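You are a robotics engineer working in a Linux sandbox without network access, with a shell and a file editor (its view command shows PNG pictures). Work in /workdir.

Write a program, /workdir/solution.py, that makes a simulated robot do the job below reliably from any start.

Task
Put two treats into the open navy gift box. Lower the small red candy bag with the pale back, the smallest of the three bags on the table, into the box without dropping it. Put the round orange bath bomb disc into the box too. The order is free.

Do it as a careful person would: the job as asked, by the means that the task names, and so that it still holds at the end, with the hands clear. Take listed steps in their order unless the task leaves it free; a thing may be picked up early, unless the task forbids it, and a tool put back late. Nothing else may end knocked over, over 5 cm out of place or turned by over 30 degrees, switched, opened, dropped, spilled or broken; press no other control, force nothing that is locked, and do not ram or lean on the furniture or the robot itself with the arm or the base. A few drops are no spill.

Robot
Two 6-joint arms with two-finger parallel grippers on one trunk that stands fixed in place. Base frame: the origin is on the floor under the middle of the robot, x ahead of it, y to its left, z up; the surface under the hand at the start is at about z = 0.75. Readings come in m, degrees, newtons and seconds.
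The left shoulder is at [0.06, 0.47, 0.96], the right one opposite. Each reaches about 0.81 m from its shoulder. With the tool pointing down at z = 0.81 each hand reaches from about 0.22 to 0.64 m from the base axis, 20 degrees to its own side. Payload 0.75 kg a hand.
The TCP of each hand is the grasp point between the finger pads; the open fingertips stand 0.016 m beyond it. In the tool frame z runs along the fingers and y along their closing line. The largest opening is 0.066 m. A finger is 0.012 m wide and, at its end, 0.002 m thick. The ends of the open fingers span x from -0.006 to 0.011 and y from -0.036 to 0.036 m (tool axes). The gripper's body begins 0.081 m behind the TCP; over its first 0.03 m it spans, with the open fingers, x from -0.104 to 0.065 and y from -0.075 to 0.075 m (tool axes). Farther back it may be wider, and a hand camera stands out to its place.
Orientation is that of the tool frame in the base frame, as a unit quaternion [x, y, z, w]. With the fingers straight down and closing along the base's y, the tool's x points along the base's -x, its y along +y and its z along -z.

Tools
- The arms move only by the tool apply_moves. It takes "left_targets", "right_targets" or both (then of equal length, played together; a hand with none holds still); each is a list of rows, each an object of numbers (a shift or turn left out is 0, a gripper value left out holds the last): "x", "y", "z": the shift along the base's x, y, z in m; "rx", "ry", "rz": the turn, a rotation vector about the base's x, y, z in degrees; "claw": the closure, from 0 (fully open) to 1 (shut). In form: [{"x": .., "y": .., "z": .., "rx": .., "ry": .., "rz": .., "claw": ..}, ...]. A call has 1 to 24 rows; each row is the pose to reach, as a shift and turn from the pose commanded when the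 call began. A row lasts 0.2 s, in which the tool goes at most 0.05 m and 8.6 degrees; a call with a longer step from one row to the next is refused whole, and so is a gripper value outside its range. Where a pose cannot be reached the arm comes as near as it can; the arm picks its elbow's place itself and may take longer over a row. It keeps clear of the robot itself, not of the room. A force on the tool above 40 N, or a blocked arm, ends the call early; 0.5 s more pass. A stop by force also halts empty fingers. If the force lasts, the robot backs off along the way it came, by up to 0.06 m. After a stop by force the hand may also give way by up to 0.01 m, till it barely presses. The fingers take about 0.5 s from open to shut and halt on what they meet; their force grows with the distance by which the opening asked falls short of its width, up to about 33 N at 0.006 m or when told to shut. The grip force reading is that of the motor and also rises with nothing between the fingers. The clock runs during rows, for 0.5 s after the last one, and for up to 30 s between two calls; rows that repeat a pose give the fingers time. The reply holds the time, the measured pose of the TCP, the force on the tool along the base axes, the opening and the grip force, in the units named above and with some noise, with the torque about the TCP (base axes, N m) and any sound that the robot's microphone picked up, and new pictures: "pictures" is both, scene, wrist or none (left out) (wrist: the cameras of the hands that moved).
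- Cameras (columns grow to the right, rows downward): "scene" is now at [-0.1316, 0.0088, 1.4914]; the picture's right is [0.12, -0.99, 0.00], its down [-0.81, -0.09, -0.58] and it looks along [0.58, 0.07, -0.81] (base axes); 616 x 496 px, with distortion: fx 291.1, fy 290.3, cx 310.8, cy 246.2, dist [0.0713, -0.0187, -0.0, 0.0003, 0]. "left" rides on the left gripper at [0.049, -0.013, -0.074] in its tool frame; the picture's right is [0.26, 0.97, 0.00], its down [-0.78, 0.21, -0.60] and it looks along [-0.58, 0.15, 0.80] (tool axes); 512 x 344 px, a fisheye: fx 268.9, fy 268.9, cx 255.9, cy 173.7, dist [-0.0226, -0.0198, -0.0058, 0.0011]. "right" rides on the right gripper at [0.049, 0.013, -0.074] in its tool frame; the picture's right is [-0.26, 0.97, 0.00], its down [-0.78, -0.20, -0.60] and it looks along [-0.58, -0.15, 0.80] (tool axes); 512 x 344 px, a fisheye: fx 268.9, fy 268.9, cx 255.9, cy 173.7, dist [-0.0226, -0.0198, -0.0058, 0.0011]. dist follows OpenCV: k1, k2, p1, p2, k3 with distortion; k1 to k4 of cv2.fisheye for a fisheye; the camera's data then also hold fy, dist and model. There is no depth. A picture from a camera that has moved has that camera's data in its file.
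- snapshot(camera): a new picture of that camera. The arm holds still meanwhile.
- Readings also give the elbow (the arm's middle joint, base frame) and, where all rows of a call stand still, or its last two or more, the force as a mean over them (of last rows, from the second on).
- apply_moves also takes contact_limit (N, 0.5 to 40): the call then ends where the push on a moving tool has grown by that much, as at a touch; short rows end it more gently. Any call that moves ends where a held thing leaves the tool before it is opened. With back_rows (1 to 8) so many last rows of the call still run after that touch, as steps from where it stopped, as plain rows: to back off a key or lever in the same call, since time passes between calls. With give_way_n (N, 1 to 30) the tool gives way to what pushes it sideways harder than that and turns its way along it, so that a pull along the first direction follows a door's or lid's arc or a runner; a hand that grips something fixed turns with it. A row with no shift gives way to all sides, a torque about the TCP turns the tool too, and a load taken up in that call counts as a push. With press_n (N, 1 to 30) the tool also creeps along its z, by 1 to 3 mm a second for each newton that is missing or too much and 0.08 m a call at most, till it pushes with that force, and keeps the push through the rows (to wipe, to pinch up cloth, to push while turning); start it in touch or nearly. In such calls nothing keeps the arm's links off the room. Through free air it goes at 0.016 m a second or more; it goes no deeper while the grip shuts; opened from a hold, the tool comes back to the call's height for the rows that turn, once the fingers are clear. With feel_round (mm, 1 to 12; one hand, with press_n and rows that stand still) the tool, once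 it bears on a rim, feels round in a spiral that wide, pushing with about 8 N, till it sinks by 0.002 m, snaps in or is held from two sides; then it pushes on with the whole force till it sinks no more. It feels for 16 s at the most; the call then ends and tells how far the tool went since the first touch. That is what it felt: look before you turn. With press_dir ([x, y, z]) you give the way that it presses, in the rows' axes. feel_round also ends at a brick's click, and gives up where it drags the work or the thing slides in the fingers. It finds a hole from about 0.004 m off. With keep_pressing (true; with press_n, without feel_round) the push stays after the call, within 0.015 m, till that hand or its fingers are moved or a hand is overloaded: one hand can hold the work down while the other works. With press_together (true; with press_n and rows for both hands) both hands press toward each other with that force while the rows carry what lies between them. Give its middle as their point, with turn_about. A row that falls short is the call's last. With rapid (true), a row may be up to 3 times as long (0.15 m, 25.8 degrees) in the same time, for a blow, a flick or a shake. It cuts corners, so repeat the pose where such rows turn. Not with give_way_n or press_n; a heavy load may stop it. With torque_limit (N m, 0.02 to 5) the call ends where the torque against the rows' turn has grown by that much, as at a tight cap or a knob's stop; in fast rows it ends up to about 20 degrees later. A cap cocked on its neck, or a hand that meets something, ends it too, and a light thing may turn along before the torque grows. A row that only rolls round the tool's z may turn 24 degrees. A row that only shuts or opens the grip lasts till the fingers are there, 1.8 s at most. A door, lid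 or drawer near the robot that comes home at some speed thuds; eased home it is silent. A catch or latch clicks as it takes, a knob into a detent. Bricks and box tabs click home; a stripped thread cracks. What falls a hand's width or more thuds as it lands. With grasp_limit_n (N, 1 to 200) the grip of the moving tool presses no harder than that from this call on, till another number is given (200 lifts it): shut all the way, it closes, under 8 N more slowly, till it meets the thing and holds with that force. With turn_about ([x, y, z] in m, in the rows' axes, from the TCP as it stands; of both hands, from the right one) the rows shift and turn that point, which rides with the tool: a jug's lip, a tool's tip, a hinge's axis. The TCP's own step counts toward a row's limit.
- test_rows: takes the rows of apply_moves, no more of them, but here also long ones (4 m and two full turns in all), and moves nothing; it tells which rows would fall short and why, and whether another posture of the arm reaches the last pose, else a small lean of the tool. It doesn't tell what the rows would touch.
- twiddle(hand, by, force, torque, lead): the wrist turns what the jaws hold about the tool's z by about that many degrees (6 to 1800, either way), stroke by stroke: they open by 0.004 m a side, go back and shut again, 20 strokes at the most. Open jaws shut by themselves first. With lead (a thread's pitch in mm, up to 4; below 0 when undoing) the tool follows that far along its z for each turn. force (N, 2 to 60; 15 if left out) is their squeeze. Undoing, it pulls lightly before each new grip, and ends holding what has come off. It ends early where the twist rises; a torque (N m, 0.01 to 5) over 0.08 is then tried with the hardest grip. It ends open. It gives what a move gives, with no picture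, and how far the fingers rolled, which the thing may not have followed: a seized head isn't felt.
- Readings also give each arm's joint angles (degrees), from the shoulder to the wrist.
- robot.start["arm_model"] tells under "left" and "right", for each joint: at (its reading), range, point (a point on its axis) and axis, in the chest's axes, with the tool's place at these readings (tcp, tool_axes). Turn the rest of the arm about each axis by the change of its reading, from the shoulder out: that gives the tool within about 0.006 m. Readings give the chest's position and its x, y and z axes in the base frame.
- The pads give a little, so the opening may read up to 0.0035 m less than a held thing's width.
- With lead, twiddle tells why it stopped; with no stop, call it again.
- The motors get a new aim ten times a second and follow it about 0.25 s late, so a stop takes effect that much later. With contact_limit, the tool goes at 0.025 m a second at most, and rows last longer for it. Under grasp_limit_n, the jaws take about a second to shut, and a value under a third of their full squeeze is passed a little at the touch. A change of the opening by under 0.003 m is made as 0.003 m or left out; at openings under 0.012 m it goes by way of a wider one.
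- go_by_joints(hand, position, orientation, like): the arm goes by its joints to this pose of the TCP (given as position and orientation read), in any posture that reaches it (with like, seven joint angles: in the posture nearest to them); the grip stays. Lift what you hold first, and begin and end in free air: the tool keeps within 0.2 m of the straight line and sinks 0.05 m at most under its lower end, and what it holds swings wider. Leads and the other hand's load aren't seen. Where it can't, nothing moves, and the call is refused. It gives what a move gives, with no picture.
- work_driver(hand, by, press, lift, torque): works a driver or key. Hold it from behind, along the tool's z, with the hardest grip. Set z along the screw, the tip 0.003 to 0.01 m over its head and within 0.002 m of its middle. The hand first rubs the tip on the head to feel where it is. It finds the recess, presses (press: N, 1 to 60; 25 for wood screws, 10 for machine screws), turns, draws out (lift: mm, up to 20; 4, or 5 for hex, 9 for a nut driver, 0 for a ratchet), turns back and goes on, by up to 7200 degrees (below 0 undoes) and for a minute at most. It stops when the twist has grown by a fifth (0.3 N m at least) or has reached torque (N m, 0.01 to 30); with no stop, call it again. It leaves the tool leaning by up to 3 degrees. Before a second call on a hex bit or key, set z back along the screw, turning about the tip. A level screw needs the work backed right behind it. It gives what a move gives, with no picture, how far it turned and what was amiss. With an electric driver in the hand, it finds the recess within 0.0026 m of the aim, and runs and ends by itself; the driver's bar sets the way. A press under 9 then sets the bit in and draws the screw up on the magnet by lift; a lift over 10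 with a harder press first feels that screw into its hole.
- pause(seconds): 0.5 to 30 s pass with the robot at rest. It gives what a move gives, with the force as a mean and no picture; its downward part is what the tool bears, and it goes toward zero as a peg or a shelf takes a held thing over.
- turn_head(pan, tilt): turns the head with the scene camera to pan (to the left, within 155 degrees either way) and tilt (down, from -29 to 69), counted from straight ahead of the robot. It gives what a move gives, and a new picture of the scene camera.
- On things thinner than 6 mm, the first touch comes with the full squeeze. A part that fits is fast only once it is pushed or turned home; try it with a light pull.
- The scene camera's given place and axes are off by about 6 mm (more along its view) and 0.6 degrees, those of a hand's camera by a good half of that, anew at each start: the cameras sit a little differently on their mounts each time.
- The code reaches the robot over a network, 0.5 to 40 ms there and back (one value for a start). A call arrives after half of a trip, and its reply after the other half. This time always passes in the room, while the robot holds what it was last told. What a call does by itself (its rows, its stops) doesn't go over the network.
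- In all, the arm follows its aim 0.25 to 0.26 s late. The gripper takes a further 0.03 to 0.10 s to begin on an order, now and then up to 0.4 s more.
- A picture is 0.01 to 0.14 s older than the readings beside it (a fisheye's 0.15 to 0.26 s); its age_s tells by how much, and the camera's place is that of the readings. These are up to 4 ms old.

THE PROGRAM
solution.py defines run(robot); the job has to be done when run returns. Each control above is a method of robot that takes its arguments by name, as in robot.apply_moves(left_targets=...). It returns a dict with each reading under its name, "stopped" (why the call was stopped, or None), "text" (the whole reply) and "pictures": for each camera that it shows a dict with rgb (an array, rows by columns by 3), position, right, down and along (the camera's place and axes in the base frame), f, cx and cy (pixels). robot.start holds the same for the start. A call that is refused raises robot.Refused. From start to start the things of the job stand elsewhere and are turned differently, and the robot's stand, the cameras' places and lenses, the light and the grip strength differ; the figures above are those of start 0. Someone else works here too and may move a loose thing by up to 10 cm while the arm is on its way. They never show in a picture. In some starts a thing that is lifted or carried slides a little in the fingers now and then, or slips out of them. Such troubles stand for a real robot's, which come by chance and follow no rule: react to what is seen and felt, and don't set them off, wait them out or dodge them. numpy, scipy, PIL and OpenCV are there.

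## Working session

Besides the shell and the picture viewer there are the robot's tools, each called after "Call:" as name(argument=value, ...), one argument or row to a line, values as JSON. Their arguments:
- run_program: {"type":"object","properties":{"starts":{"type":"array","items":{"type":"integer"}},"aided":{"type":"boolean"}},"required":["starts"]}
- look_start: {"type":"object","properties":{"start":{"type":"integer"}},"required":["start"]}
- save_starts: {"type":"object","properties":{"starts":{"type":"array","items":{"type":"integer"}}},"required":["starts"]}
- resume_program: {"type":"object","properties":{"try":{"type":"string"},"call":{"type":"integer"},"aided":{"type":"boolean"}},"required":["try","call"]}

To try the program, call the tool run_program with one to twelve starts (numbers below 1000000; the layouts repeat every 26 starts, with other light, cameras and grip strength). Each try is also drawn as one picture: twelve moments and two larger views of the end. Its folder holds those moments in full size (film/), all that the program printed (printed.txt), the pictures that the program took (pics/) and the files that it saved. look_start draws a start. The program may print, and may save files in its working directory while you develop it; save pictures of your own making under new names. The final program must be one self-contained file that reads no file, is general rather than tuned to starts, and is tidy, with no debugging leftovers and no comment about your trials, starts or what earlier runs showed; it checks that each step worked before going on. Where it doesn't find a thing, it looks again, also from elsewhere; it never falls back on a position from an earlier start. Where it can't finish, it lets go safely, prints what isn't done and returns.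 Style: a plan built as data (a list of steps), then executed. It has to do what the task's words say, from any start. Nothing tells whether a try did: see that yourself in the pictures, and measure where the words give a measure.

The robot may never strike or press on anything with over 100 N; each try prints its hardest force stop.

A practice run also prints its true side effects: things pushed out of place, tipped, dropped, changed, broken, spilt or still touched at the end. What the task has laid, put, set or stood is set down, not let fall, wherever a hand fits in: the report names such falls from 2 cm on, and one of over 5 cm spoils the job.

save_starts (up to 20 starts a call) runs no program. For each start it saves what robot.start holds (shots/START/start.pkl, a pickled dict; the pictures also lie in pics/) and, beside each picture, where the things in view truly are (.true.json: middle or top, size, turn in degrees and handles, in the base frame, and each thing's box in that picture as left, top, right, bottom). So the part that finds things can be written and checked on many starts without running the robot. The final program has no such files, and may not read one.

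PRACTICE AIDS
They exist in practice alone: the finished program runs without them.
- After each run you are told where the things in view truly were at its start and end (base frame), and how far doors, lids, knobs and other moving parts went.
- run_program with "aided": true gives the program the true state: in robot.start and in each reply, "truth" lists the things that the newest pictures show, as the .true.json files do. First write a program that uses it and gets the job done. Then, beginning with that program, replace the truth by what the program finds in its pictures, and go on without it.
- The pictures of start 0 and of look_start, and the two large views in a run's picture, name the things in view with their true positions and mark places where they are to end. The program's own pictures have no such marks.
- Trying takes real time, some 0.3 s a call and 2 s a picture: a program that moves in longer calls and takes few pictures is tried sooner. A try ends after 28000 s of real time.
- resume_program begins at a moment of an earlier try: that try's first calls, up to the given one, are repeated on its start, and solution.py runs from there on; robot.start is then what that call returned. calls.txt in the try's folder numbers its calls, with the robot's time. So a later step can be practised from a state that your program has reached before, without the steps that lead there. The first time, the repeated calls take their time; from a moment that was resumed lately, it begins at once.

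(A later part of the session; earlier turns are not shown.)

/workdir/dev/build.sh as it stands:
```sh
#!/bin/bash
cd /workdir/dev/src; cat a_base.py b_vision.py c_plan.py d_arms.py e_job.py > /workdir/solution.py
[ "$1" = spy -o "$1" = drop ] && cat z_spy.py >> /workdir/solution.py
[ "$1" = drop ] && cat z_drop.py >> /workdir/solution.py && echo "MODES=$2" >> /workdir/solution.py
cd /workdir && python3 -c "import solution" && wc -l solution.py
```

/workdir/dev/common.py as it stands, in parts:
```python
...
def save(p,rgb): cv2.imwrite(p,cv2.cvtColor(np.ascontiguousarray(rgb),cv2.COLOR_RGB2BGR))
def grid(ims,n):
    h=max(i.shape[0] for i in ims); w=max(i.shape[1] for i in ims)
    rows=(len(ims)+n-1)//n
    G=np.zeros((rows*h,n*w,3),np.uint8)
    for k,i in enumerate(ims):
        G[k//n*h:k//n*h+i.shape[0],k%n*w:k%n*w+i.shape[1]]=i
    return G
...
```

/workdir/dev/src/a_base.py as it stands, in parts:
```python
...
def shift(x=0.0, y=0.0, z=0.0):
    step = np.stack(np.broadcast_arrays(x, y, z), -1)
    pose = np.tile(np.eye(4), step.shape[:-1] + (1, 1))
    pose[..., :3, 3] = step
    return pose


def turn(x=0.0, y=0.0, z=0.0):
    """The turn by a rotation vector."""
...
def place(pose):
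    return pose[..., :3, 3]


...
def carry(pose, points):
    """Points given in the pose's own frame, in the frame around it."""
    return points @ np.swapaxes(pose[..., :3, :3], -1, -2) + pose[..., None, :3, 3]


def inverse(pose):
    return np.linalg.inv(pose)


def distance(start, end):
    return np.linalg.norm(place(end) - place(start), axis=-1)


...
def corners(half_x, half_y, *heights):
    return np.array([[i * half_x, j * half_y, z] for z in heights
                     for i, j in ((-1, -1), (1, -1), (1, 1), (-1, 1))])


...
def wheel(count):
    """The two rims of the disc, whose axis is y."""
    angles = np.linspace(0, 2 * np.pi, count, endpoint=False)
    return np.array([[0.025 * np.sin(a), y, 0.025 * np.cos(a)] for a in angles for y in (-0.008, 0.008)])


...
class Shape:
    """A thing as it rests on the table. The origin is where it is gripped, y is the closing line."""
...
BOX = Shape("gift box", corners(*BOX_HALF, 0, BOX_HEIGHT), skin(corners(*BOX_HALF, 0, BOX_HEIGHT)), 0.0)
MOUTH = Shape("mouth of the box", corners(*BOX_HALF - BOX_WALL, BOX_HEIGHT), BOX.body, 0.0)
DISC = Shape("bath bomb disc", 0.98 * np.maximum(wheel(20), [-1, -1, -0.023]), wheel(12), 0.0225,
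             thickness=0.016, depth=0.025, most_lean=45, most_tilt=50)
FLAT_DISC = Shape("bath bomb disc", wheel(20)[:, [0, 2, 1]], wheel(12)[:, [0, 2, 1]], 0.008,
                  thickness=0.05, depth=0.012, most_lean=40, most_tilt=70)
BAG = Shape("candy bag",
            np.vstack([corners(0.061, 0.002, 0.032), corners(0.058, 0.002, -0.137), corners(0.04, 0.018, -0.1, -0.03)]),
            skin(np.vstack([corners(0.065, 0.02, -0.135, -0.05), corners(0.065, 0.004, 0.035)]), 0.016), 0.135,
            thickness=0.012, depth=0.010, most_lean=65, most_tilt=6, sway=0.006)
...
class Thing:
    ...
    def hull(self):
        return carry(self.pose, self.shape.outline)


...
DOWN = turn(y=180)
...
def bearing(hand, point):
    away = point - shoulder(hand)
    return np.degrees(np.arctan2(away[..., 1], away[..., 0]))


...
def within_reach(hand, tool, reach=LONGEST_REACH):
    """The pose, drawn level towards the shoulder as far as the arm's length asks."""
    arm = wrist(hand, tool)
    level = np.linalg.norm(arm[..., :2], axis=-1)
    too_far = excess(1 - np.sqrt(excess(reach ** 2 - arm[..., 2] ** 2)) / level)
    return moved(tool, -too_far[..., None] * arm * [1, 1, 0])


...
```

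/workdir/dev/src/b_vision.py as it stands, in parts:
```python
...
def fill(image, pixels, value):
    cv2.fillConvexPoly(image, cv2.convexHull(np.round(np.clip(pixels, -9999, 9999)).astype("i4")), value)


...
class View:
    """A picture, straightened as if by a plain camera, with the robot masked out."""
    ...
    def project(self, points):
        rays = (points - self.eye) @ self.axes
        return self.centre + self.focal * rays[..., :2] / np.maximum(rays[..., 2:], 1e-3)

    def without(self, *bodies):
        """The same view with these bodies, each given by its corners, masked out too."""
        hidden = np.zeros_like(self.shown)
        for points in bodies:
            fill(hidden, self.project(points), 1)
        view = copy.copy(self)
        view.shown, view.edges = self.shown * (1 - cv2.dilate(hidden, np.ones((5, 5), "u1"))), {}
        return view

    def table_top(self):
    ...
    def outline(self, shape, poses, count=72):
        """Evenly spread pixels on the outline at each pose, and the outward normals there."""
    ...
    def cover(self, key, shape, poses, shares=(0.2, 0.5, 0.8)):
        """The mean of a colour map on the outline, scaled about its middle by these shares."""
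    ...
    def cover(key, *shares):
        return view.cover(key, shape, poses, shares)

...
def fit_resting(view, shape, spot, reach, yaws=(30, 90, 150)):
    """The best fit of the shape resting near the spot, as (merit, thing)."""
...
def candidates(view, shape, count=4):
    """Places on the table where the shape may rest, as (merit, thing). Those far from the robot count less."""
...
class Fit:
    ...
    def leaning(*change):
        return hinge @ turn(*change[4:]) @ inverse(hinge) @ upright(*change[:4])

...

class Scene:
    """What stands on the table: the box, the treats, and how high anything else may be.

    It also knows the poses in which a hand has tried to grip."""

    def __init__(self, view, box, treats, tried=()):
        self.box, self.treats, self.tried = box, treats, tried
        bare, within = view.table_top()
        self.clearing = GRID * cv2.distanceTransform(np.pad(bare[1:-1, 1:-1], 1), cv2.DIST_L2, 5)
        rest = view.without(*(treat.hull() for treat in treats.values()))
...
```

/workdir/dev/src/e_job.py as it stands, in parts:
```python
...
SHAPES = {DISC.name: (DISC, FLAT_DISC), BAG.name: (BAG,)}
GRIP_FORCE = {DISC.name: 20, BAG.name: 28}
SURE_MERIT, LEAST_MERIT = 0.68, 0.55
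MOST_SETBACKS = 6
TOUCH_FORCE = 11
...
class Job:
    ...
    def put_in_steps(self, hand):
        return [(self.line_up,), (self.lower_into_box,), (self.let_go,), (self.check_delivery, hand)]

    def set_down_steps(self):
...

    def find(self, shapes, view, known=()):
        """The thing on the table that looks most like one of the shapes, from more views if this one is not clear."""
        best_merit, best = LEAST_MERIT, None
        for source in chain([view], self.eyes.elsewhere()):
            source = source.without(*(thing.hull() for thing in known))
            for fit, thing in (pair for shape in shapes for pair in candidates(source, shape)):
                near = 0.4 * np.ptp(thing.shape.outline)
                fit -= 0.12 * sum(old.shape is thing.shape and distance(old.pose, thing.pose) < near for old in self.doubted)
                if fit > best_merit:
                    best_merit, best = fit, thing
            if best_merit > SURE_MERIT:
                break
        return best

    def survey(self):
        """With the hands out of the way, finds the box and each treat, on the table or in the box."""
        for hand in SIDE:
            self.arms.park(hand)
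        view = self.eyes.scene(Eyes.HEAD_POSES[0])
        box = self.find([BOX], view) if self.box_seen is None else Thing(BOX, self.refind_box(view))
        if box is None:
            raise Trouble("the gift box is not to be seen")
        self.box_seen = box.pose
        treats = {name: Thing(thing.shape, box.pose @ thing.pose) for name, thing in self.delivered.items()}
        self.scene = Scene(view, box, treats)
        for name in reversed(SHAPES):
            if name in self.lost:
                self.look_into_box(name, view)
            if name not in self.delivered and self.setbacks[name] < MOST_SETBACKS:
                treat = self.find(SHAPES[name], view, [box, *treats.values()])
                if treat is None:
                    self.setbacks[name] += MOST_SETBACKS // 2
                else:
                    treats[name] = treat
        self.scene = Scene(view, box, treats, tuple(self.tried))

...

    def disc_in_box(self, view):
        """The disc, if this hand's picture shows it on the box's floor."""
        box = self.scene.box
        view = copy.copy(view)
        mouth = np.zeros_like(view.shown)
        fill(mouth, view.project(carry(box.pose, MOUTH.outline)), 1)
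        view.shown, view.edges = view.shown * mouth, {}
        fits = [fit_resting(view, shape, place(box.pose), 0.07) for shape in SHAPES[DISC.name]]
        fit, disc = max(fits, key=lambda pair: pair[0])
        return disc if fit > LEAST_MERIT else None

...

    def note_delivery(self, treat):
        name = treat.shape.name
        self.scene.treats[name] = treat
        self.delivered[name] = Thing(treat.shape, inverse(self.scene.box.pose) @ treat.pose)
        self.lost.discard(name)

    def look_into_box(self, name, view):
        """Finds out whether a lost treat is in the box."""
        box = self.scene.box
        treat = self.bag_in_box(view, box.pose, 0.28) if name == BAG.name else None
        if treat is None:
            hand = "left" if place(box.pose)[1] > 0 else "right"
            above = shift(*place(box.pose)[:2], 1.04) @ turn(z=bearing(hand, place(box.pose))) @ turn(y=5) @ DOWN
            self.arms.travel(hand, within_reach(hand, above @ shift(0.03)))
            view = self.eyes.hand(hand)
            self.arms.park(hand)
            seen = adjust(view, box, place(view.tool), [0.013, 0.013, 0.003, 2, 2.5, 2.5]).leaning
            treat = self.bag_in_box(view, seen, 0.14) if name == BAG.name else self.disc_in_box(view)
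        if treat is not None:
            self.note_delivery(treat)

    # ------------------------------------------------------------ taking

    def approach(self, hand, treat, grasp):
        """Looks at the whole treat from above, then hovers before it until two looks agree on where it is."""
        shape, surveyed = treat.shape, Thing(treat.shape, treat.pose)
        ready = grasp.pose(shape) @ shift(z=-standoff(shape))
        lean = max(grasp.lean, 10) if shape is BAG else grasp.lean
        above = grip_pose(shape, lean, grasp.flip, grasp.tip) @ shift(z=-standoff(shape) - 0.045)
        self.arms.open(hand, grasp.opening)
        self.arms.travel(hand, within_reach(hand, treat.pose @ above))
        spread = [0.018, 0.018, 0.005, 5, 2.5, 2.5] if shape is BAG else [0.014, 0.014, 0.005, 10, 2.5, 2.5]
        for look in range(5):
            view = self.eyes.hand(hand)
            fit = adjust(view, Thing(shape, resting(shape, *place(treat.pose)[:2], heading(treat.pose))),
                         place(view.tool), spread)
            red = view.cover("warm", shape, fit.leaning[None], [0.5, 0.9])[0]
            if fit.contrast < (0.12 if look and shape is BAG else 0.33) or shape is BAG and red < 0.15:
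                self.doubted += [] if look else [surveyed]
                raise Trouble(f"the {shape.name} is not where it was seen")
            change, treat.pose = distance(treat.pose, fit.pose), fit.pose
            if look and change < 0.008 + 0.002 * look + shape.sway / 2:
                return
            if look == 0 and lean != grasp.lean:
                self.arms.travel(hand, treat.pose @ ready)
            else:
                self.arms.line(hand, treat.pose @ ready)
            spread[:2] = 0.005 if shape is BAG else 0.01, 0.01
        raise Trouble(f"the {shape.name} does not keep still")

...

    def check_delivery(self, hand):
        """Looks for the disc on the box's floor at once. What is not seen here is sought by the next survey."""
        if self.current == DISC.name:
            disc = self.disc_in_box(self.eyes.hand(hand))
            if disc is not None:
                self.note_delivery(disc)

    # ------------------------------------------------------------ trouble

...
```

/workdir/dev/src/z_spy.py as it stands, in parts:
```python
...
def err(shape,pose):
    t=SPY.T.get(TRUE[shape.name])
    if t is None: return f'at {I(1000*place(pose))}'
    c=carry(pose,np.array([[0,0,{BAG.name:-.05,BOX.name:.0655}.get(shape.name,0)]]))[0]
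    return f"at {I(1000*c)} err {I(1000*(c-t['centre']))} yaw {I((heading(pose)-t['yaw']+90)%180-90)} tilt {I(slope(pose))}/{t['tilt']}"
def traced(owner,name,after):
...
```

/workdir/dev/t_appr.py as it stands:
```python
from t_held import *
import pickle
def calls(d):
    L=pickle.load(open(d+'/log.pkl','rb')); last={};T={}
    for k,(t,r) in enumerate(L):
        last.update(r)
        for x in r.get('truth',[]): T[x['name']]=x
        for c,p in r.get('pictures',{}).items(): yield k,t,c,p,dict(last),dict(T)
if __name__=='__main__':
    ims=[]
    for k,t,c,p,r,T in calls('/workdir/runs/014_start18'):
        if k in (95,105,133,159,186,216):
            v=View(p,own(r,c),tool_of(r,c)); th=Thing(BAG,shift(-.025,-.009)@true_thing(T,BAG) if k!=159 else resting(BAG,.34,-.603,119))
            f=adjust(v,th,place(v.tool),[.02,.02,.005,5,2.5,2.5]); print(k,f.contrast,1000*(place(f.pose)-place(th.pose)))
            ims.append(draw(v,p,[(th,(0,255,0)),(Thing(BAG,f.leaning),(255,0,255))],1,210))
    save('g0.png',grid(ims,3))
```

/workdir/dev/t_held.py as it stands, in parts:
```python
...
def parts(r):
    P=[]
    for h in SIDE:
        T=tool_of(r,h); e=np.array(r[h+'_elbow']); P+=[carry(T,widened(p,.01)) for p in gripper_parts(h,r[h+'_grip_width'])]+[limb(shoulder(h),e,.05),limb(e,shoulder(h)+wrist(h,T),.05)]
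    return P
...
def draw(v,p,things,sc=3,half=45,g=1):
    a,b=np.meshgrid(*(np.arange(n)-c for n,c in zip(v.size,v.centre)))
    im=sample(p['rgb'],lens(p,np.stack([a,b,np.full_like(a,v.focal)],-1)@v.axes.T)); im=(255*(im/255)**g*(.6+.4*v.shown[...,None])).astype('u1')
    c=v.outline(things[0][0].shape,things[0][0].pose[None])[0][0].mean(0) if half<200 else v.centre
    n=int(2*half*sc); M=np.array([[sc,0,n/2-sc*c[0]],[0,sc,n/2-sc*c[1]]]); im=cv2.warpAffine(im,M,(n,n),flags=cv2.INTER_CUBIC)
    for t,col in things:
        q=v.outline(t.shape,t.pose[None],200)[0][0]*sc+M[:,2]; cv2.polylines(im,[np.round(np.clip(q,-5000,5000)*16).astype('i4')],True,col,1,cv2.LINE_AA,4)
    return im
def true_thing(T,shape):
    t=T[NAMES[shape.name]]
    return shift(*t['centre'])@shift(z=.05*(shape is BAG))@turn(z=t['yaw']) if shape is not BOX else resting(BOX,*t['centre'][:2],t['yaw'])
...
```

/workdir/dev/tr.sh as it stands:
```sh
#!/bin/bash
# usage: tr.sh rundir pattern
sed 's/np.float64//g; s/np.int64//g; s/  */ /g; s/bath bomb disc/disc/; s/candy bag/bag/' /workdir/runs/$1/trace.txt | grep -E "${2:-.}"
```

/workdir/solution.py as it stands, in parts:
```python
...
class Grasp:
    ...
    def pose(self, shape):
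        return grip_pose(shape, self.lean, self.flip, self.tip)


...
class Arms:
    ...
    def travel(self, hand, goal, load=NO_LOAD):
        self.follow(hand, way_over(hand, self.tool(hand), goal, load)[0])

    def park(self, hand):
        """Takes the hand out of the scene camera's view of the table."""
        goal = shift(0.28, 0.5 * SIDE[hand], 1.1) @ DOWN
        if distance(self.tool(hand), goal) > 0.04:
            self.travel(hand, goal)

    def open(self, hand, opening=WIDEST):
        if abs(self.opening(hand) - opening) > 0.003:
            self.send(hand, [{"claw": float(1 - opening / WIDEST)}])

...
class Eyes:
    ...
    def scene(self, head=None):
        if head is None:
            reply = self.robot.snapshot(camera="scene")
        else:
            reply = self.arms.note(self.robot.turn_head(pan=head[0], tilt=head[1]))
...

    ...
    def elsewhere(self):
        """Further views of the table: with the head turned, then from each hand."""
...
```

```bash
cd /workdir/dev/src; cp -r /workdir/dev/src /workdir/dev/src_v18; python3 - <<'EOF'
import re
def sub(f,a,b):
    s=open(f).read(); assert s.count(a)==1,(f,a,s.count(a)); open(f,'w').write(s.replace(a,b))
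sub('a_base.py','FLAT_DISC = Shape("bath bomb disc", wheel(20)[:, [0, 2, 1]],','FLAT_DISC = Shape("bath bomb disc", 0.95 * wheel(20)[:, [0, 2, 1]],')
sub('e_job.py','SURE_MERIT, LEAST_MERIT = 0.68, 0.55\n','CLEAR_SIGHT = {BOX.name: 0.65, BAG.name: 0.68, DISC.name: 0.92}\n')
s=open('e_job.py').read()
a=s.index('    def find(self'); b=s.index('    def survey(self')
s=s[:a]+'''    def find(self, shapes, view, known=()):
        """The thing on the table that looks most like one of the shapes, from more views if this one is not clear.

        A lost treat may have left the table, so a sight of it has to be clearer."""
        clear, sights = CLEAR_SIGHT[shapes[0].name], []
        least = clear * (0.92 if shapes[0].name in self.lost else 0.78)
        for source in chain([view], self.eyes.elsewhere()):
            source = source.without(*(thing.hull() for thing in known))
            sights += [(fit - self.doubt(thing), thing)
                       for shape in shapes for fit, thing in candidates(source, shape) if fit > least]
            trust, best = max(sights, key=lambda sight: sight[0], default=(0, None))
            if trust > clear:
                break
        return best

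    def doubt(self, thing):
        near = 0.4 * np.ptp(thing.shape.outline)
        return 0.12 * sum(old.shape is thing.shape and distance(old.pose, thing.pose) < near for old in self.doubted)

'''+s[b:]
a=s.index('    def disc_in_box(self'); b=s.index('    # ------------------------------------------------------------ taking')
s=s[:a]+'''    def note_delivery(self, treat):
        name = treat.shape.name
        self.scene.treats[name] = treat
        self.delivered[name] = Thing(treat.shape, inverse(self.scene.box.pose) @ treat.pose)
        self.lost.discard(name)

    def seek_bag_in_box(self, view):
        """The bag is in the box if the scene camera sees the box's dark mouth filled with something bright."""
        box = self.scene.box
        if view.cover(MOUTH.name, MOUTH, box.pose[None], np.sqrt(np.linspace(0.05, 0.75, 8)))[0] < 0.69:
            self.note_delivery(Thing(BAG, box.pose @ shift(z=BAG.height)))

    def seek_disc_in_box(self, hand):
        """Looks for the disc on the box's floor with the camera of a hand that is over the box."""
        box, view = self.scene.box, self.eyes.hand(hand)
        view = view.within(carry(box.pose, MOUTH.outline))
        fits = [fit_resting(view, shape, place(box.pose), 0.07) for shape in SHAPES[DISC.name]]
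        fit, disc = max(fits, key=lambda pair: pair[0])
        if fit > 0.55:
            self.note_delivery(disc)

    def peer_into_box(self):
        x, y, _ = spot = place(self.scene.box.pose)
        hand = "left" if y > 0 else "right"
        above = shift(x, y, 1.04) @ turn(z=bearing(hand, spot)) @ turn(y=5) @ DOWN @ shift(0.03)
        self.arms.travel(hand, within_reach(hand, above))
        self.seek_disc_in_box(hand)
        self.arms.park(hand)

'''+s[b:]
open('e_job.py','w').write(s)
sub('e_job.py','''        for name in reversed(SHAPES):
            if name in self.lost:
                self.look_into_box(name, view)
''','''        if BAG.name in self.lost:
            self.seek_bag_in_box(view)
        if DISC.name in self.lost:
            self.peer_into_box()
        for name in reversed(SHAPES):
''')
sub('e_job.py','''    def check_delivery(self, hand):
        """Looks for the disc on the box's floor at once. What is not seen here is sought by the next survey."""
        if self.current == DISC.name:
            disc = self.disc_in_box(self.eyes.hand(hand))
            if disc is not None:
                self.note_delivery(disc)

''','')
sub('e_job.py','''        return [(self.line_up,), (self.lower_into_box,), (self.let_go,), (self.check_delivery, hand)]
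''','''        """The disc is checked at once. The bag, and a disc that does not show, are checked by the next survey."""
        check = [(self.seek_disc_in_box, hand)] if self.current == DISC.name else []
        return [(self.line_up,), (self.lower_into_box,), (self.let_go,)] + check
''')
sub('e_job.py','''        spread = [0.018, 0.018, 0.005, 5, 2.5, 2.5] if shape is BAG else [0.014, 0.014, 0.005, 10, 2.5, 2.5]
''','''        spread = [0.018, 0.018, 0.005, 5, 2.5, 2.5] if shape is BAG else [0.014, 0.014, 0.005, 10, 2.5, 2.5]
        if shape is FLAT_DISC:
            spread[2] = 0.001
''')
sub('e_job.py','''            red = view.cover("warm", shape, fit.leaning[None], [0.5, 0.9])[0]
            if fit.contrast < (0.12 if look and shape is BAG else 0.33) or shape is BAG and red < 0.15:
                self.doubted += [] if look else [surveyed]
''','''            if not looks_right(view, shape, fit, whole=look == 0):
                self.doubted.append(surveyed)
''')
sub('b_vision.py','''class Scene:
''','''def looks_right(view, shape, fit, whole):
    """Whether a hand's picture bears out a treat. From close by, only a part of the bag is in view."""
    if shape is not BAG:
        return fit.contrast > 0.38
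    red = view.cover("warm", shape, fit.leaning[None], [0.5, 0.9])[0]
    return red > 0.15 and fit.contrast > (0.33 if whole else 0.12)


class Scene:
''')
sub('b_vision.py','''        view = copy.copy(self)
        view.shown, view.edges = self.shown * (1 - cv2.dilate(hidden, np.ones((5, 5), "u1"))), {}
        return view
''','''        return self.masked(1 - cv2.dilate(hidden, np.ones((5, 5), "u1")))

    def within(self, points):
        """The same view with all masked out but what shows between these corners."""
        window = np.zeros_like(self.shown)
        fill(window, self.project(points), 1)
        return self.masked(window)

    def masked(self, mask):
        view = copy.copy(self)
        view.shown, view.edges = self.shown * mask, {}
        return view
''')
s=open('z_spy.py').read()
s=re.sub(r"traced\(Job,'disc_in_box'.*\n","traced(Job,'seek_disc_in_box',lambda r,J,h:'none' if DISC.name not in J.delivered else err(DISC,J.scene.treats[DISC.name].pose))\n",s)
s=re.sub(r"traced\(Job,'bag_in_box'.*\n","traced(Job,'seek_bag_in_box',lambda r,J,v:f'{BAG.name in J.delivered} {v.cover(MOUTH.name, MOUTH, J.scene.box.pose[None], np.sqrt(np.linspace(0.05, 0.75, 8)))[0]:.2f}')\n",s)
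open('z_spy.py','w').write(s)
EOF
cd /workdir; dev/build.sh drop "[('half','bath')]"; python3 -m pyflakes solution.py 2>&1 | head; awk 'length>120{print FILENAME": "FNR": "length}' dev/src/[a-e]_*.py
```

```text
1439 solution.py
python3.13: No module named pyflakes
dev/src/b_vision.py: 57: 123
dev/src/b_vision.py: 72: 121
dev/src/b_vision.py: 181: 123
dev/src/b_vision.py: 182: 125
dev/src/b_vision.py: 226: 124
dev/src/c_plan.py: 41: 121
dev/src/c_plan.py: 181: 130
dev/src/d_arms.py: 117: 124
dev/src/d_arms.py: 132: 125
dev/src/e_job.py: 41: 122
dev/src/e_job.py: 245: 126
dev/src/e_job.py: 293: 121
dev/src/e_job.py: 296: 123
dev/src/e_job.py: 299: 127
```

Call:
run_program(
  starts=[81,85,86,88,90,91,94,96],
  aided=true,
)

```text
start 81: the program ran to its end; ended at 255 s after 137 calls; force stops 0; side effects: none; picture: runs/019_start81/film.png
truly, at the start (base frame, m): candy bag middle [0.315, 0.177, 0.835], turned -130.0 degrees; navy gift box middle [0.464, 0.026, 0.816], turned 102.0 degrees; bath bomb disc middle [0.484, -0.218, 0.773], turned -98.0 degrees; bath bomb box flap middle [0.577, 0.147, 0.803], turned to 0.0 degrees (shut 0.0, open 150.0); black bath bomb box middle [0.602, 0.023, 0.804], turned 101.0 degrees
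truly, at the end (base frame, m): candy bag middle [0.426, 0.022, 0.839], turned -74.0 degrees; navy gift box middle [0.463, 0.025, 0.816], turned 102.0 degrees; bath bomb disc middle [0.481, 0.052, 0.777], turned -167.0 degrees; treat tub middle [0.375, 0.555, 0.785], turned 90.0 degrees; boo stamp middle [0.335, -0.61, 0.786], turned 100.0 degrees; ink pad lid middle [0.312, -0.51, 0.753], turned to 180.0 degrees (shut 0.0, open 180.0); ink pad middle [0.384, -0.51, 0.757], turned 90.0 degrees; candy jar lid middle [0.55, 0.6, 0.862], turned 90.0 degrees; pouch of crispy chocolates middle [0.55, 0.415, 0.845], turned 78.0 degrees; pumpkin lamp middle [0.375, -0.75, 0.824], turned 90.0 degrees; wooden gift tag middle [0.445, -0.615, 0.752], turned 84.0 degrees; candy jar middle [0.55, 0.6, 0.807], turned 90.0 degrees; kitchen scale middle [0.415, 0.725, 0.759], turned 90.0 degrees; candy corn plush toy middle [0.695, -0.589, 0.843]
truly, parts that move: bath bomb box flap turns from 0 (shut) to 150 (open) degrees: 0 at the start, 0 to 0 on the way, 0 at the end; ink pad lid turns from 0 (shut) to 180 (open) degrees: 180 at the start, 180 to 180 on the way, 180 at the end
Setback: the bath bomb disc slipped out of the fingers
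Setback: the bath bomb disc is not where it was seen
Setback: the bath bomb disc is not where it was seen
The bath bomb disc is in the box.
The candy bag is in the box.

start 85: the program ran to its end; ended at 190 s after 119 calls; force stops 0; side effects: none; picture: runs/019_start85/film.png
truly, at the start (base frame, m): candy bag middle [0.495, 0.263, 0.835], turned -136.0 degrees; navy gift box middle [0.494, -0.061, 0.816], turned 102.0 degrees; bath bomb disc middle [0.381, -0.207, 0.773], turned -108.0 degrees; candy jar lid middle [0.55, 0.65, 0.862], turned 90.0 degrees; treat tub middle [0.375, 0.605, 0.785], turned 90.0 degrees; kitchen scale middle [0.415, 0.775, 0.759], turned 90.0 degrees; candy jar middle [0.55, 0.65, 0.807], turned 90.0 degrees; kitchen scale tare button middle [0.501, 0.83, 0.769], slid to -0.0 (shut 0.0, open 0.002); pouch of crispy chocolates middle [0.55, 0.465, 0.845], turned 78.0 degrees; wrapped peanut butter cup middle [0.635, 0.785, 0.762], turned 170.0 degrees; wrapped peanut butter cup middle [0.647, 0.75, 0.762], turned -150.0 degrees; tumbler lid middle [0.715, 0.565, 0.92], turned 100.0 degrees; black bath bomb box middle [0.602, -0.047, 0.804], turned 101.0 degrees; candy bowl middle [0.67, 0.775, 0.781], turned 90.0 degrees
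truly, at the end (base frame, m): candy bag middle [0.467, -0.056, 0.839], turned 101.0 degrees; navy gift box middle [0.481, -0.058, 0.816], turned 105.0 degrees; boo stamp middle [0.335, -0.56, 0.786], turned 100.0 degrees; treat tub middle [0.375, 0.605, 0.785], turned 90.0 degrees; ink pad lid middle [0.312, -0.46, 0.753], turned to 180.0 degrees (shut 0.0, open 180.0); ink pad middle [0.384, -0.46, 0.757], turned 90.0 degrees; pumpkin lamp middle [0.375, -0.7, 0.824], turned 90.0 degrees; pouch of crispy chocolates middle [0.55, 0.465, 0.845], turned 78.0 degrees; candy jar lid middle [0.55, 0.65, 0.862], turned 90.0 degrees; wooden gift tag middle [0.445, -0.565, 0.752], turned 84.0 degrees; candy corn plush toy middle [0.695, -0.539, 0.843]; candy jar middle [0.55, 0.65, 0.807], turned 90.0 degrees
truly, parts that move: kitchen scale tare button slides from 0 (shut) to 2 (open) mm: -0 at the start, -0 to -0 on the way, -0 at the end; ink pad lid turns from 0 (shut) to 180 (open) degrees: 180 at the start, 180 to 180 on the way, 180 at the end; bath bomb box flap turns from 0 (shut) to 150 (open) degrees: 0 at the start, 0 to 0 on the way, 0 at the end
Setback: the bath bomb disc slipped out of the fingers
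The bath bomb disc is in the box.
The candy bag is in the box.

start 86: the program ran to its end; ended at 237 s after 112 calls; force stops 0; side effects: none; picture: runs/019_start86/film.png
truly, at the start (base frame, m): candy bag middle [0.344, 0.231, 0.835], turned 98.0 degrees; navy gift box middle [0.423, -0.016, 0.816], turned 102.0 degrees; bath bomb disc middle [0.343, -0.213, 0.773], turned -79.0 degrees; bath bomb box flap middle [0.506, 0.122, 0.803], turned to 0.0 degrees (shut 0.0, open 150.0); black bath bomb box middle [0.531, -0.002, 0.804], turned 101.0 degrees; ink pad lid middle [0.312, -0.46, 0.753], turned to 180.0 degrees (shut 0.0, open 180.0); ink pad middle [0.384, -0.46, 0.757], turned 90.0 degrees; pouch of crispy chocolates middle [0.55, 0.465, 0.845], turned 78.0 degrees
truly, at the end (base frame, m): candy bag middle [0.396, -0.027, 0.839], turned 100.0 degrees; navy gift box middle [0.423, -0.015, 0.816], turned 102.0 degrees; bath bomb disc middle [0.425, -0.138, 0.758], turned 112.0 degrees; boo stamp middle [0.335, -0.56, 0.786], turned 100.0 degrees; treat tub middle [0.375, 0.605, 0.785], turned 90.0 degrees; ink pad lid middle [0.312, -0.46, 0.753], turned to 180.0 degrees (shut 0.0, open 180.0); ink pad middle [0.384, -0.46, 0.757], turned 90.0 degrees; pumpkin lamp middle [0.375, -0.7, 0.824], turned 90.0 degrees; pouch of crispy chocolates middle [0.55, 0.465, 0.845], turned 78.0 degrees; candy jar lid middle [0.55, 0.65, 0.862], turned 90.0 degrees; wooden gift tag middle [0.445, -0.565, 0.752], turned 84.0 degrees; candy corn plush toy middle [0.695, -0.54, 0.843]; candy jar middle [0.55, 0.65, 0.807], turned 90.0 degrees
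truly, parts that move: bath bomb box flap turns from 0 (shut) to 150 (open) degrees: 0 at the start, 0 to 0 on the way, 0 at the end; ink pad lid turns from 0 (shut) to 180 (open) degrees: 180 at the start, 180 to 180 on the way, 180 at the end
Setback: the bath bomb disc slipped out of the fingers
NOT DONE: the bath bomb disc is not in the box.
The candy bag is in the box.

start 88: the program ran to its end; ended at 392 s after 181 calls; force stops 2, the hardest at 40 N; side effects: none; picture: runs/019_start88/film.png
truly, at the start (base frame, m): candy bag middle [0.421, 0.318, 0.835], turned 145.0 degrees; navy gift box middle [0.606, 0.034, 0.816], turned 102.0 degrees; bath bomb disc middle [0.43, -0.218, 0.773], turned -132.0 degrees
truly, at the end (base frame, m): candy bag middle [0.592, 0.027, 0.839], turned 104.0 degrees; navy gift box middle [0.606, 0.034, 0.816], turned 102.0 degrees; bath bomb disc middle [0.478, -0.092, 0.758], turned 120.0 degrees; boo stamp middle [0.385, -0.51, 0.786], turned 100.0 degrees; pumpkin lamp middle [0.425, -0.65, 0.824], turned 90.0 degrees; ink pad lid middle [0.367, -0.409, 0.753], turned to 180.0 degrees (shut 0.0, open 180.0); treat tub middle [0.425, 0.655, 0.785], turned 90.0 degrees; ink pad middle [0.439, -0.407, 0.757], turned 92.0 degrees; pouch of crispy chocolates middle [0.6, 0.515, 0.845], turned 78.0 degrees; wooden gift tag middle [0.495, -0.515, 0.752], turned 84.0 degrees; candy jar lid middle [0.6, 0.7, 0.862], turned 90.0 degrees
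truly, parts that move: ink pad lid turns from 0 (shut) to 180 (open) degrees: 180 at the start, 180 to 180 on the way, 180 at the end; bath bomb box flap turns from 0 (shut) to 150 (open) degrees: 0 at the start, 0 to 0 on the way, 0 at the end
Setback: the bath bomb disc slipped out of the fingers
Setback: the hand touched something on its way to the bath bomb disc
Setback: the fingers missed the bath bomb disc
Setback: the fingers missed the bath bomb disc
Setback: the bath bomb disc is not where it was seen
Setback: the fingers missed the bath bomb disc
NOT DONE: the bath bomb disc is not in the box.
The candy bag is in the box.

start 90: the program ran to its end; ended at 395 s after 249 calls; force stops 0; side effects: none; picture: runs/019_start90/film.png
truly, at the start (base frame, m): candy bag middle [0.42, 0.25, 0.835], turned 99.0 degrees; navy gift box middle [0.391, -0.016, 0.816], turned 102.0 degrees; bath bomb disc middle [0.332, -0.174, 0.773], turned -99.0 degrees; bath bomb box flap middle [0.473, 0.122, 0.803], turned to 0.0 degrees (shut 0.0, open 150.0); black bath bomb box middle [0.498, -0.002, 0.804], turned 101.0 degrees; pouch of crispy chocolates middle [0.55, 0.465, 0.845], turned 78.0 degrees
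truly, at the end (base frame, m): candy bag middle [0.435, 0.311, 0.835], turned -142.0 degrees; navy gift box middle [0.39, -0.019, 0.816], turned 101.0 degrees; bath bomb disc middle [0.418, 0.0, 0.777], turned 97.0 degrees; boo stamp middle [0.335, -0.56, 0.786], turned 100.0 degrees; treat tub middle [0.375, 0.605, 0.785], turned 90.0 degrees; ink pad lid middle [0.312, -0.46, 0.753], turned to 180.0 degrees (shut 0.0, open 180.0); ink pad middle [0.384, -0.46, 0.757], turned 90.0 degrees; pumpkin lamp middle [0.375, -0.7, 0.824], turned 90.0 degrees; pouch of crispy chocolates middle [0.55, 0.465, 0.845], turned 78.0 degrees; candy jar lid middle [0.55, 0.65, 0.862], turned 90.0 degrees; wooden gift tag middle [0.445, -0.565, 0.752], turned 84.0 degrees; candy corn plush toy middle [0.695, -0.54, 0.843]; candy jar middle [0.55, 0.65, 0.807], turned 90.0 degrees
truly, parts that move: bath bomb box flap turns from 0 (shut) to 150 (open) degrees: 0 at the start, 0 to 0 on the way, 0 at the end; ink pad lid turns from 0 (shut) to 180 (open) degrees: 180 at the start, 180 to 180 on the way, 180 at the end
Setback: the bath bomb disc slipped out of the fingers
Setback: the candy bag cannot be made out in the hand
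Setback: the candy bag cannot be made out in the hand
Setback: the candy bag cannot be lined up with the box
Setback: the candy bag cannot be made out in the hand
Setback: the candy bag cannot be made out in the hand
Setback: the candy bag cannot be lined up with the box
The bath bomb disc is in the box.
NOT DONE: the candy bag is not in the box.

start 91: the program ran to its end; ended at 357 s after 153 calls; force stops 0; side effects: bath bomb on the floor; picture: runs/019_start91/film.png
truly, at the start (base frame, m): candy bag middle [0.359, 0.38, 0.835], turned -19.0 degrees; navy gift box middle [0.43, 0.034, 0.816], turned 102.0 degrees; bath bomb disc middle [0.419, -0.117, 0.773], turned -104.0 degrees; bath bomb box flap middle [0.513, 0.172, 0.803], turned to 0.0 degrees (shut 0.0, open 150.0); black bath bomb box middle [0.538, 0.048, 0.804], turned 101.0 degrees
truly, at the end (base frame, m): candy bag middle [0.401, 0.031, 0.839], turned -81.0 degrees; navy gift box middle [0.43, 0.034, 0.816], turned 102.0 degrees; boo stamp middle [0.335, -0.51, 0.786], turned 100.0 degrees; pumpkin lamp middle [0.375, -0.65, 0.824], turned 90.0 degrees; ink pad lid middle [0.312, -0.416, 0.753], turned to 180.0 degrees (shut 0.0, open 180.0); treat tub middle [0.375, 0.655, 0.785], turned 90.0 degrees; ink pad middle [0.384, -0.412, 0.757], turned 93.0 degrees; pouch of crispy chocolates middle [0.55, 0.515, 0.845], turned 78.0 degrees; wooden gift tag middle [0.445, -0.515, 0.752], turned 84.0 degrees; candy jar lid middle [0.55, 0.7, 0.862], turned 90.0 degrees; candy corn plush toy middle [0.695, -0.466, 0.843]
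truly, parts that move: bath bomb box flap turns from 0 (shut) to 150 (open) degrees: 0 at the start, 0 to 0 on the way, 0 at the end; ink pad lid turns from 0 (shut) to 180 (open) degrees: 180 at the start, 180 to 180 on the way, 180 at the end
Setback: the bath bomb disc slipped out of the fingers
Setback: the bath bomb disc is not where it was seen
Setback: the bath bomb disc is not where it was seen
NOT DONE: the bath bomb disc is not in the box.
The candy bag is in the box.

start 94: the program ran to its end; ended at 483 s after 210 calls; force stops 0; side effects: bath bomb was dropped, not set down; bath bomb disc was let fall 22 cm into its place; picture: runs/019_start94/film.png
truly, at the start (base frame, m): candy bag middle [0.441, 0.275, 0.835], turned 169.0 degrees; navy gift box middle [0.575, 0.034, 0.816], turned 102.0 degrees; bath bomb disc middle [0.558, -0.139, 0.773], turned -38.0 degrees; bath bomb box flap middle [0.658, 0.172, 0.803], turned to 0.0 degrees (shut 0.0, open 150.0)
truly, at the end (base frame, m): candy bag middle [0.547, 0.064, 0.839], turned 99.0 degrees; navy gift box middle [0.569, 0.066, 0.816], turned 101.0 degrees; bath bomb disc middle [0.618, -0.053, 0.758], turned -5.0 degrees; boo stamp middle [0.385, -0.51, 0.786], turned 100.0 degrees; pumpkin lamp middle [0.425, -0.65, 0.824], turned 90.0 degrees; ink pad lid middle [0.362, -0.41, 0.753], turned to 180.0 degrees (shut 0.0, open 180.0); treat tub middle [0.425, 0.655, 0.785], turned 90.0 degrees; ink pad middle [0.434, -0.41, 0.757], turned 90.0 degrees; pouch of crispy chocolates middle [0.6, 0.515, 0.845], turned 78.0 degrees; wooden gift tag middle [0.495, -0.515, 0.752], turned 84.0 degrees; candy jar lid middle [0.6, 0.7, 0.862], turned 90.0 degrees
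truly, parts that move: bath bomb box flap turns from 0 (shut) to 150 (open) degrees: 0 at the start, 0 to 0 on the way, 0 at the end; ink pad lid turns from 0 (shut) to 180 (open) degrees: 180 at the start, 180 to 180 on the way, 180 at the end
Setback: the bath bomb disc slipped out of the fingers
Setback: the fingers missed the bath bomb disc
Setback: the fingers missed the bath bomb disc
Setback: the fingers missed the bath bomb disc
Setback: the bath bomb disc is not where it was seen
Setback: no hand reaches the bath bomb disc
NOT DONE: the bath bomb disc is not in the box.
The candy bag is in the box.

start 96: the program ran to its end; ended at 201 s after 112 calls; force stops 0; side effects: bath bomb disc was let fall 2 cm into its place; picture: runs/019_start96/film.png
truly, at the start (base frame, m): candy bag middle [0.568, 0.294, 0.835], turned 172.0 degrees; navy gift box middle [0.588, 0.034, 0.816], turned 102.0 degrees; bath bomb disc middle [0.411, -0.134, 0.773], turned -78.0 degrees; treat tub middle [0.375, 0.655, 0.785], turned 90.0 degrees; candy jar lid middle [0.55, 0.7, 0.862], turned 90.0 degrees; kitchen scale middle [0.415, 0.825, 0.759], turned 90.0 degrees; candy jar middle [0.55, 0.7, 0.807], turned 90.0 degrees; kitchen scale tare button middle [0.501, 0.88, 0.769], slid to -0.0 (shut 0.0, open 0.002); pouch of crispy chocolates middle [0.55, 0.515, 0.845], turned 78.0 degrees
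truly, at the end (base frame, m): candy bag middle [0.636, 0.037, 0.839], turned 101.0 degrees; navy gift box middle [0.587, 0.033, 0.816], turned 102.0 degrees; boo stamp middle [0.335, -0.51, 0.786], turned 100.0 degrees; pumpkin lamp middle [0.375, -0.65, 0.824], turned 90.0 degrees; ink pad lid middle [0.312, -0.41, 0.753], turned to 180.0 degrees (shut 0.0, open 180.0); treat tub middle [0.375, 0.655, 0.785], turned 90.0 degrees; ink pad middle [0.384, -0.41, 0.757], turned 90.0 degrees; pouch of crispy chocolates middle [0.55, 0.515, 0.845], turned 78.0 degrees; wooden gift tag middle [0.445, -0.515, 0.752], turned 84.0 degrees; candy jar lid middle [0.55, 0.7, 0.862], turned 90.0 degrees; candy corn plush toy middle [0.695, -0.489, 0.843]
truly, parts that move: kitchen scale tare button slides from 0 (shut) to 2 (open) mm: -0 at the start, -0 to -0 on the way, -0 at the end; ink pad lid turns from 0 (shut) to 180 (open) degrees: 180 at the start, 180 to 180 on the way, 180 at the end; bath bomb box flap turns from 0 (shut) to 150 (open) degrees: 0 at the start, 0 to 0 on the way, 0 at the end
Setback: the bath bomb disc slipped out of the fingers
The bath bomb disc is in the box.
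The candy bag is in the box.
```

```bash
cd /workdir; dev/tr.sh 019_start90 | grep -v advance | cut -c1-150 | sed -n '/best_route candy/,$p' | head -64
```

```text
128.1 #73 best_route candy left direct True cost 9 lean -25 tip 0 open 0.066 g 9 way left 9
135.9 #75 adjust candy c 0.40 d -5 -9 -5 at 408 235 830 err -12 -15 -5 yaw -2 tilt 0/0 warm 0.47
138.7 #77 adjust candy c 0.25 d 7 -6 1 at 415 229 836 err -5 -21 1 yaw -2 tilt 0/0 warm 0.21
138.7 #77 approach l 404 265 943 F 2 -2 6 w 0.066
143.3 #82 grip l 413 233 894 F 1 0 7 w 0.0131 | held at 414 229 835 err -3 -20 0 yaw -1 tilt 0/2 foot 0.749
144.6 #83 lift l 416 240 927 F 0 -2 -12 w 0.0129 | held at 416 236 868 err -2 -18 1 yaw -1 tilt 1/2 foot 0.78
144.6 #83 renew_way cost 6 180 0 0 / 0 28 0 / 0 0
151.0 #86 adjust candy c 0.35 d -1 20 1 at 368 -11 1012 err -1 0 1 yaw 0 tilt 4/4 warm 0.10
151.0 #86 renew_way cost 9 180 0 0 / -1 28 0 / 5 0
153.4 #88 adjust candy c 0.28 d -8 -2 1 at 356 -29 987 err -11 -3 3 yaw 3 tilt 6/5 warm 0.14
153.4 #88 renew_way cost 9 180 0 0 / -1 28 0 / 5 0
155.6 #90 adjust candy c 0.24 d -7 -1 1 at 356 -27 984 err -21 -5 2 yaw 7 tilt 6/6 warm 0.16
155.6 #90 renew_way cost 9 180 0 0 / -1 28 0 / 6 0
157.7 #92 adjust candy c 0.19 d -18 8 -4 at 350 -21 982 err -37 -2 -5 yaw 8 tilt 13/8 warm 0.12
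157.7 #92 TROUBLE the bag cannot be made out in the hand
159.9 #93 recover load
159.9 #93 renew_way cost 9 180 0 0 / -1 28 0 / 6 0
162.9 #95 adjust candy c 0.26 d 13 0 1 at 378 -14 1022 err -4 1 3 yaw 6 tilt 8/8 warm 0.11
162.9 #95 renew_way cost 8 180 0 0 / -1 28 0 / 4 0
165.1 #97 adjust candy c 0.28 d -11 -2 0 at 356 -31 989 err -16 -5 4 yaw 9 tilt 7/6 warm 0.15
165.1 #97 renew_way cost 9 180 0 0 / -1 28 0 / 7 0
167.1 #99 adjust candy c 0.22 d -7 0 -1 at 356 -26 985 err -26 -5 2 yaw 11 tilt 7/6 warm 0.17
167.1 #99 renew_way cost 10 180 -1 0 / -1 28 0 / 8 0
169.2 #101 adjust candy c 0.17 d -20 6 -4 at 345 -22 987 err -45 -4 -7 yaw 12 tilt 13/10 warm 0.09
169.2 #101 TROUBLE the bag cannot be made out in the hand
171.3 #102 recover load
180.2 #107 lower_onto_table l 371 267 894 F -2 1 14 w 0.0129 | held at 358 284 837 err -24 1 2 yaw 12 tilt 0/1 foot 0.75
189.8 #113 candidates candy 0.135 0.48 357 -664 ; 0.47 664 545
195.8 #116 candidates candy 0.135 0.67 370 269 ; 0.51 357 -675
195.8 #116 candidates candy 0.135 0.61 378 281 ; 0.44 671 554
215.0 #124 candidates candy 0.135 0.67 374 285 ; 0.30 537 441
215.0 #124 candidates candy 0.135 0.48 370 271 ; 0.26 617 481
215.0 #124 candidates candy 0.135 0.82 362 264 ; 0.63 359 244
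215.0 #124 survey gift at 398 -23 816 err 8 -4 0 yaw 2 tilt 0/0 | bath at 431 1 772 err 13 1 -5 yaw 1 tilt 0/0 | candy at 362 264 835 err -22 -18 0 ya
215.0 #124 best_route candy left direct True cost 9 lean -25 tip 0 open 0.066 g 10 way left 9
226.3 #127 adjust candy c 0.38 d -1 -2 -4 at 361 262 831 err -23 -20 -4 yaw -3 tilt 0/0 warm 0.41
229.6 #129 adjust candy c 0.34 d 11 -3 -1 at 372 259 834 err -12 -23 -1 yaw 0 tilt 0/0 warm 0.28
229.6 #129 approach l 367 291 944 F 2 0 6 w 0.0658
234.5 #134 grip l 373 263 891 F 6 0 9 w 0.0136 | held at 372 259 835 err -10 -24 0 yaw 1 tilt 0/1 foot 0.749
235.8 #135 lift l 376 270 925 F 0 -2 -11 w 0.0131 | held at 375 266 869 err -8 -19 3 yaw -1 tilt 1/9 foot 0.772
235.8 #135 renew_way cost 6 180 0 0 / 0 28 0 / 0 0
242.4 #138 adjust candy c 0.32 d -2 26 0 at 371 -11 1009 err 0 0 1 yaw 1 tilt 8/9 warm 0.08
242.4 #138 renew_way cost 12 180 -1 0 / -2 28 0 / 9 -1
244.6 #140 adjust candy c 0.24 d -10 -1 0 at 352 -24 986 err -12 -4 0 yaw 5 tilt 11/9 warm 0.14
244.6 #140 renew_way cost 14 180 -1 0 / -2 27 0 / 10 0
246.6 #142 adjust candy c 0.24 d 7 0 1 at 371 -17 1004 err -2 0 1 yaw 5 tilt 10/10 warm 0.08
246.6 #142 renew_way cost 12 180 -1 0 / -2 27 0 / 10 -1
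248.8 #144 adjust candy c 0.26 d -9 -2 0 at 353 -24 984 err -13 -5 0 yaw 7 tilt 11/9 warm 0.16
248.8 #144 renew_way cost 15 180 -1 0 / -2 27 0 / 10 0
251.1 #146 adjust candy c 0.25 d 8 0 1 at 372 -15 1005 err -2 -1 1 yaw 6 tilt 10/9 warm 0.09
251.1 #146 renew_way cost 12 180 -1 0 / -2 28 0 / 10 -1
253.4 #148 adjust candy c 0.25 d -9 -1 0 at 352 -25 986 err -14 -5 1 yaw 8 tilt 12/10 warm 0.17
253.4 #148 renew_way cost 15 180 -1 0 / -2 27 0 / 10 -1
255.7 #150 adjust candy c 0.24 d 9 1 1 at 373 -16 1002 err -3 -1 1 yaw 6 tilt 10/8 warm 0.09
255.7 #150 renew_way cost 13 180 -1 0 / -2 27 0 / 10 0
257.9 #152 adjust candy c 0.26 d -9 -1 0 at 351 -23 986 err -14 -5 1 yaw 9 tilt 11/9 warm 0.17
257.9 #152 renew_way cost 15 180 -1 0 / -2 27 0 / 10 0
260.3 #154 adjust candy c 0.24 d 10 1 1 at 372 -15 1004 err -4 -1 1 yaw 7 tilt 9/8 warm 0.10
260.3 #154 renew_way cost 12 180 -1 0 / -2 27 0 / 10 0
262.5 #156 adjust candy c 0.25 d -10 -1 0 at 353 -24 987 err -14 -6 2 yaw 10 tilt 12/10 warm 0.17
262.5 #156 renew_way cost 16 180 -1 0 / -2 27 0 / 10 0
264.6 #158 adjust candy c 0.21 d 9 0 1 at 372 -19 1002 err -5 -2 1 yaw 7 tilt 10/9 warm 0.08
264.6 #158 renew_way cost 13 180 -1 0 / -2 27 0 / 10 0
266.8 #160 adjust candy c 0.25 d -10 0 -1 at 352 -22 986 err -17 -6 0 yaw 11 tilt 11/9 warm 0.15
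```

```bash
cd /workdir/dev; cat > t_x.py <<'EOF'
from t_appr import *
ims=[]
for k,t,c,p,r,T in calls('/workdir/runs/019_start90'):
    if t=='line_up' and c=='scene' and r['left_grip_width']<.03 and len(ims)<6 and k%2:
        v=View(p,parts(r)); b=T['navy gift box']; th=Thing(BAG,true_thing(T,BAG))
        ims.append(draw(v,p,[(th,(0,255,0))],2,70)); cv2.putText(ims[-1],str(k),(2,14),0,.5,(0,0,255),1)
        q=v.outline(BAG,th.pose[None])[0][0].mean(0).astype(int)
        m=cv2.resize((255*(v.maps[BAG.name]*(.5+.5*v.shown))[q[1]-70:q[1]+70,q[0]-70:q[0]+70]).astype('u1'),ims[-1].shape[:2]); ims.append(np.dstack([m]*3))
save('g0.png',grid(ims,6))
EOF
python3 t_x.py
```

```text
(no output)
```

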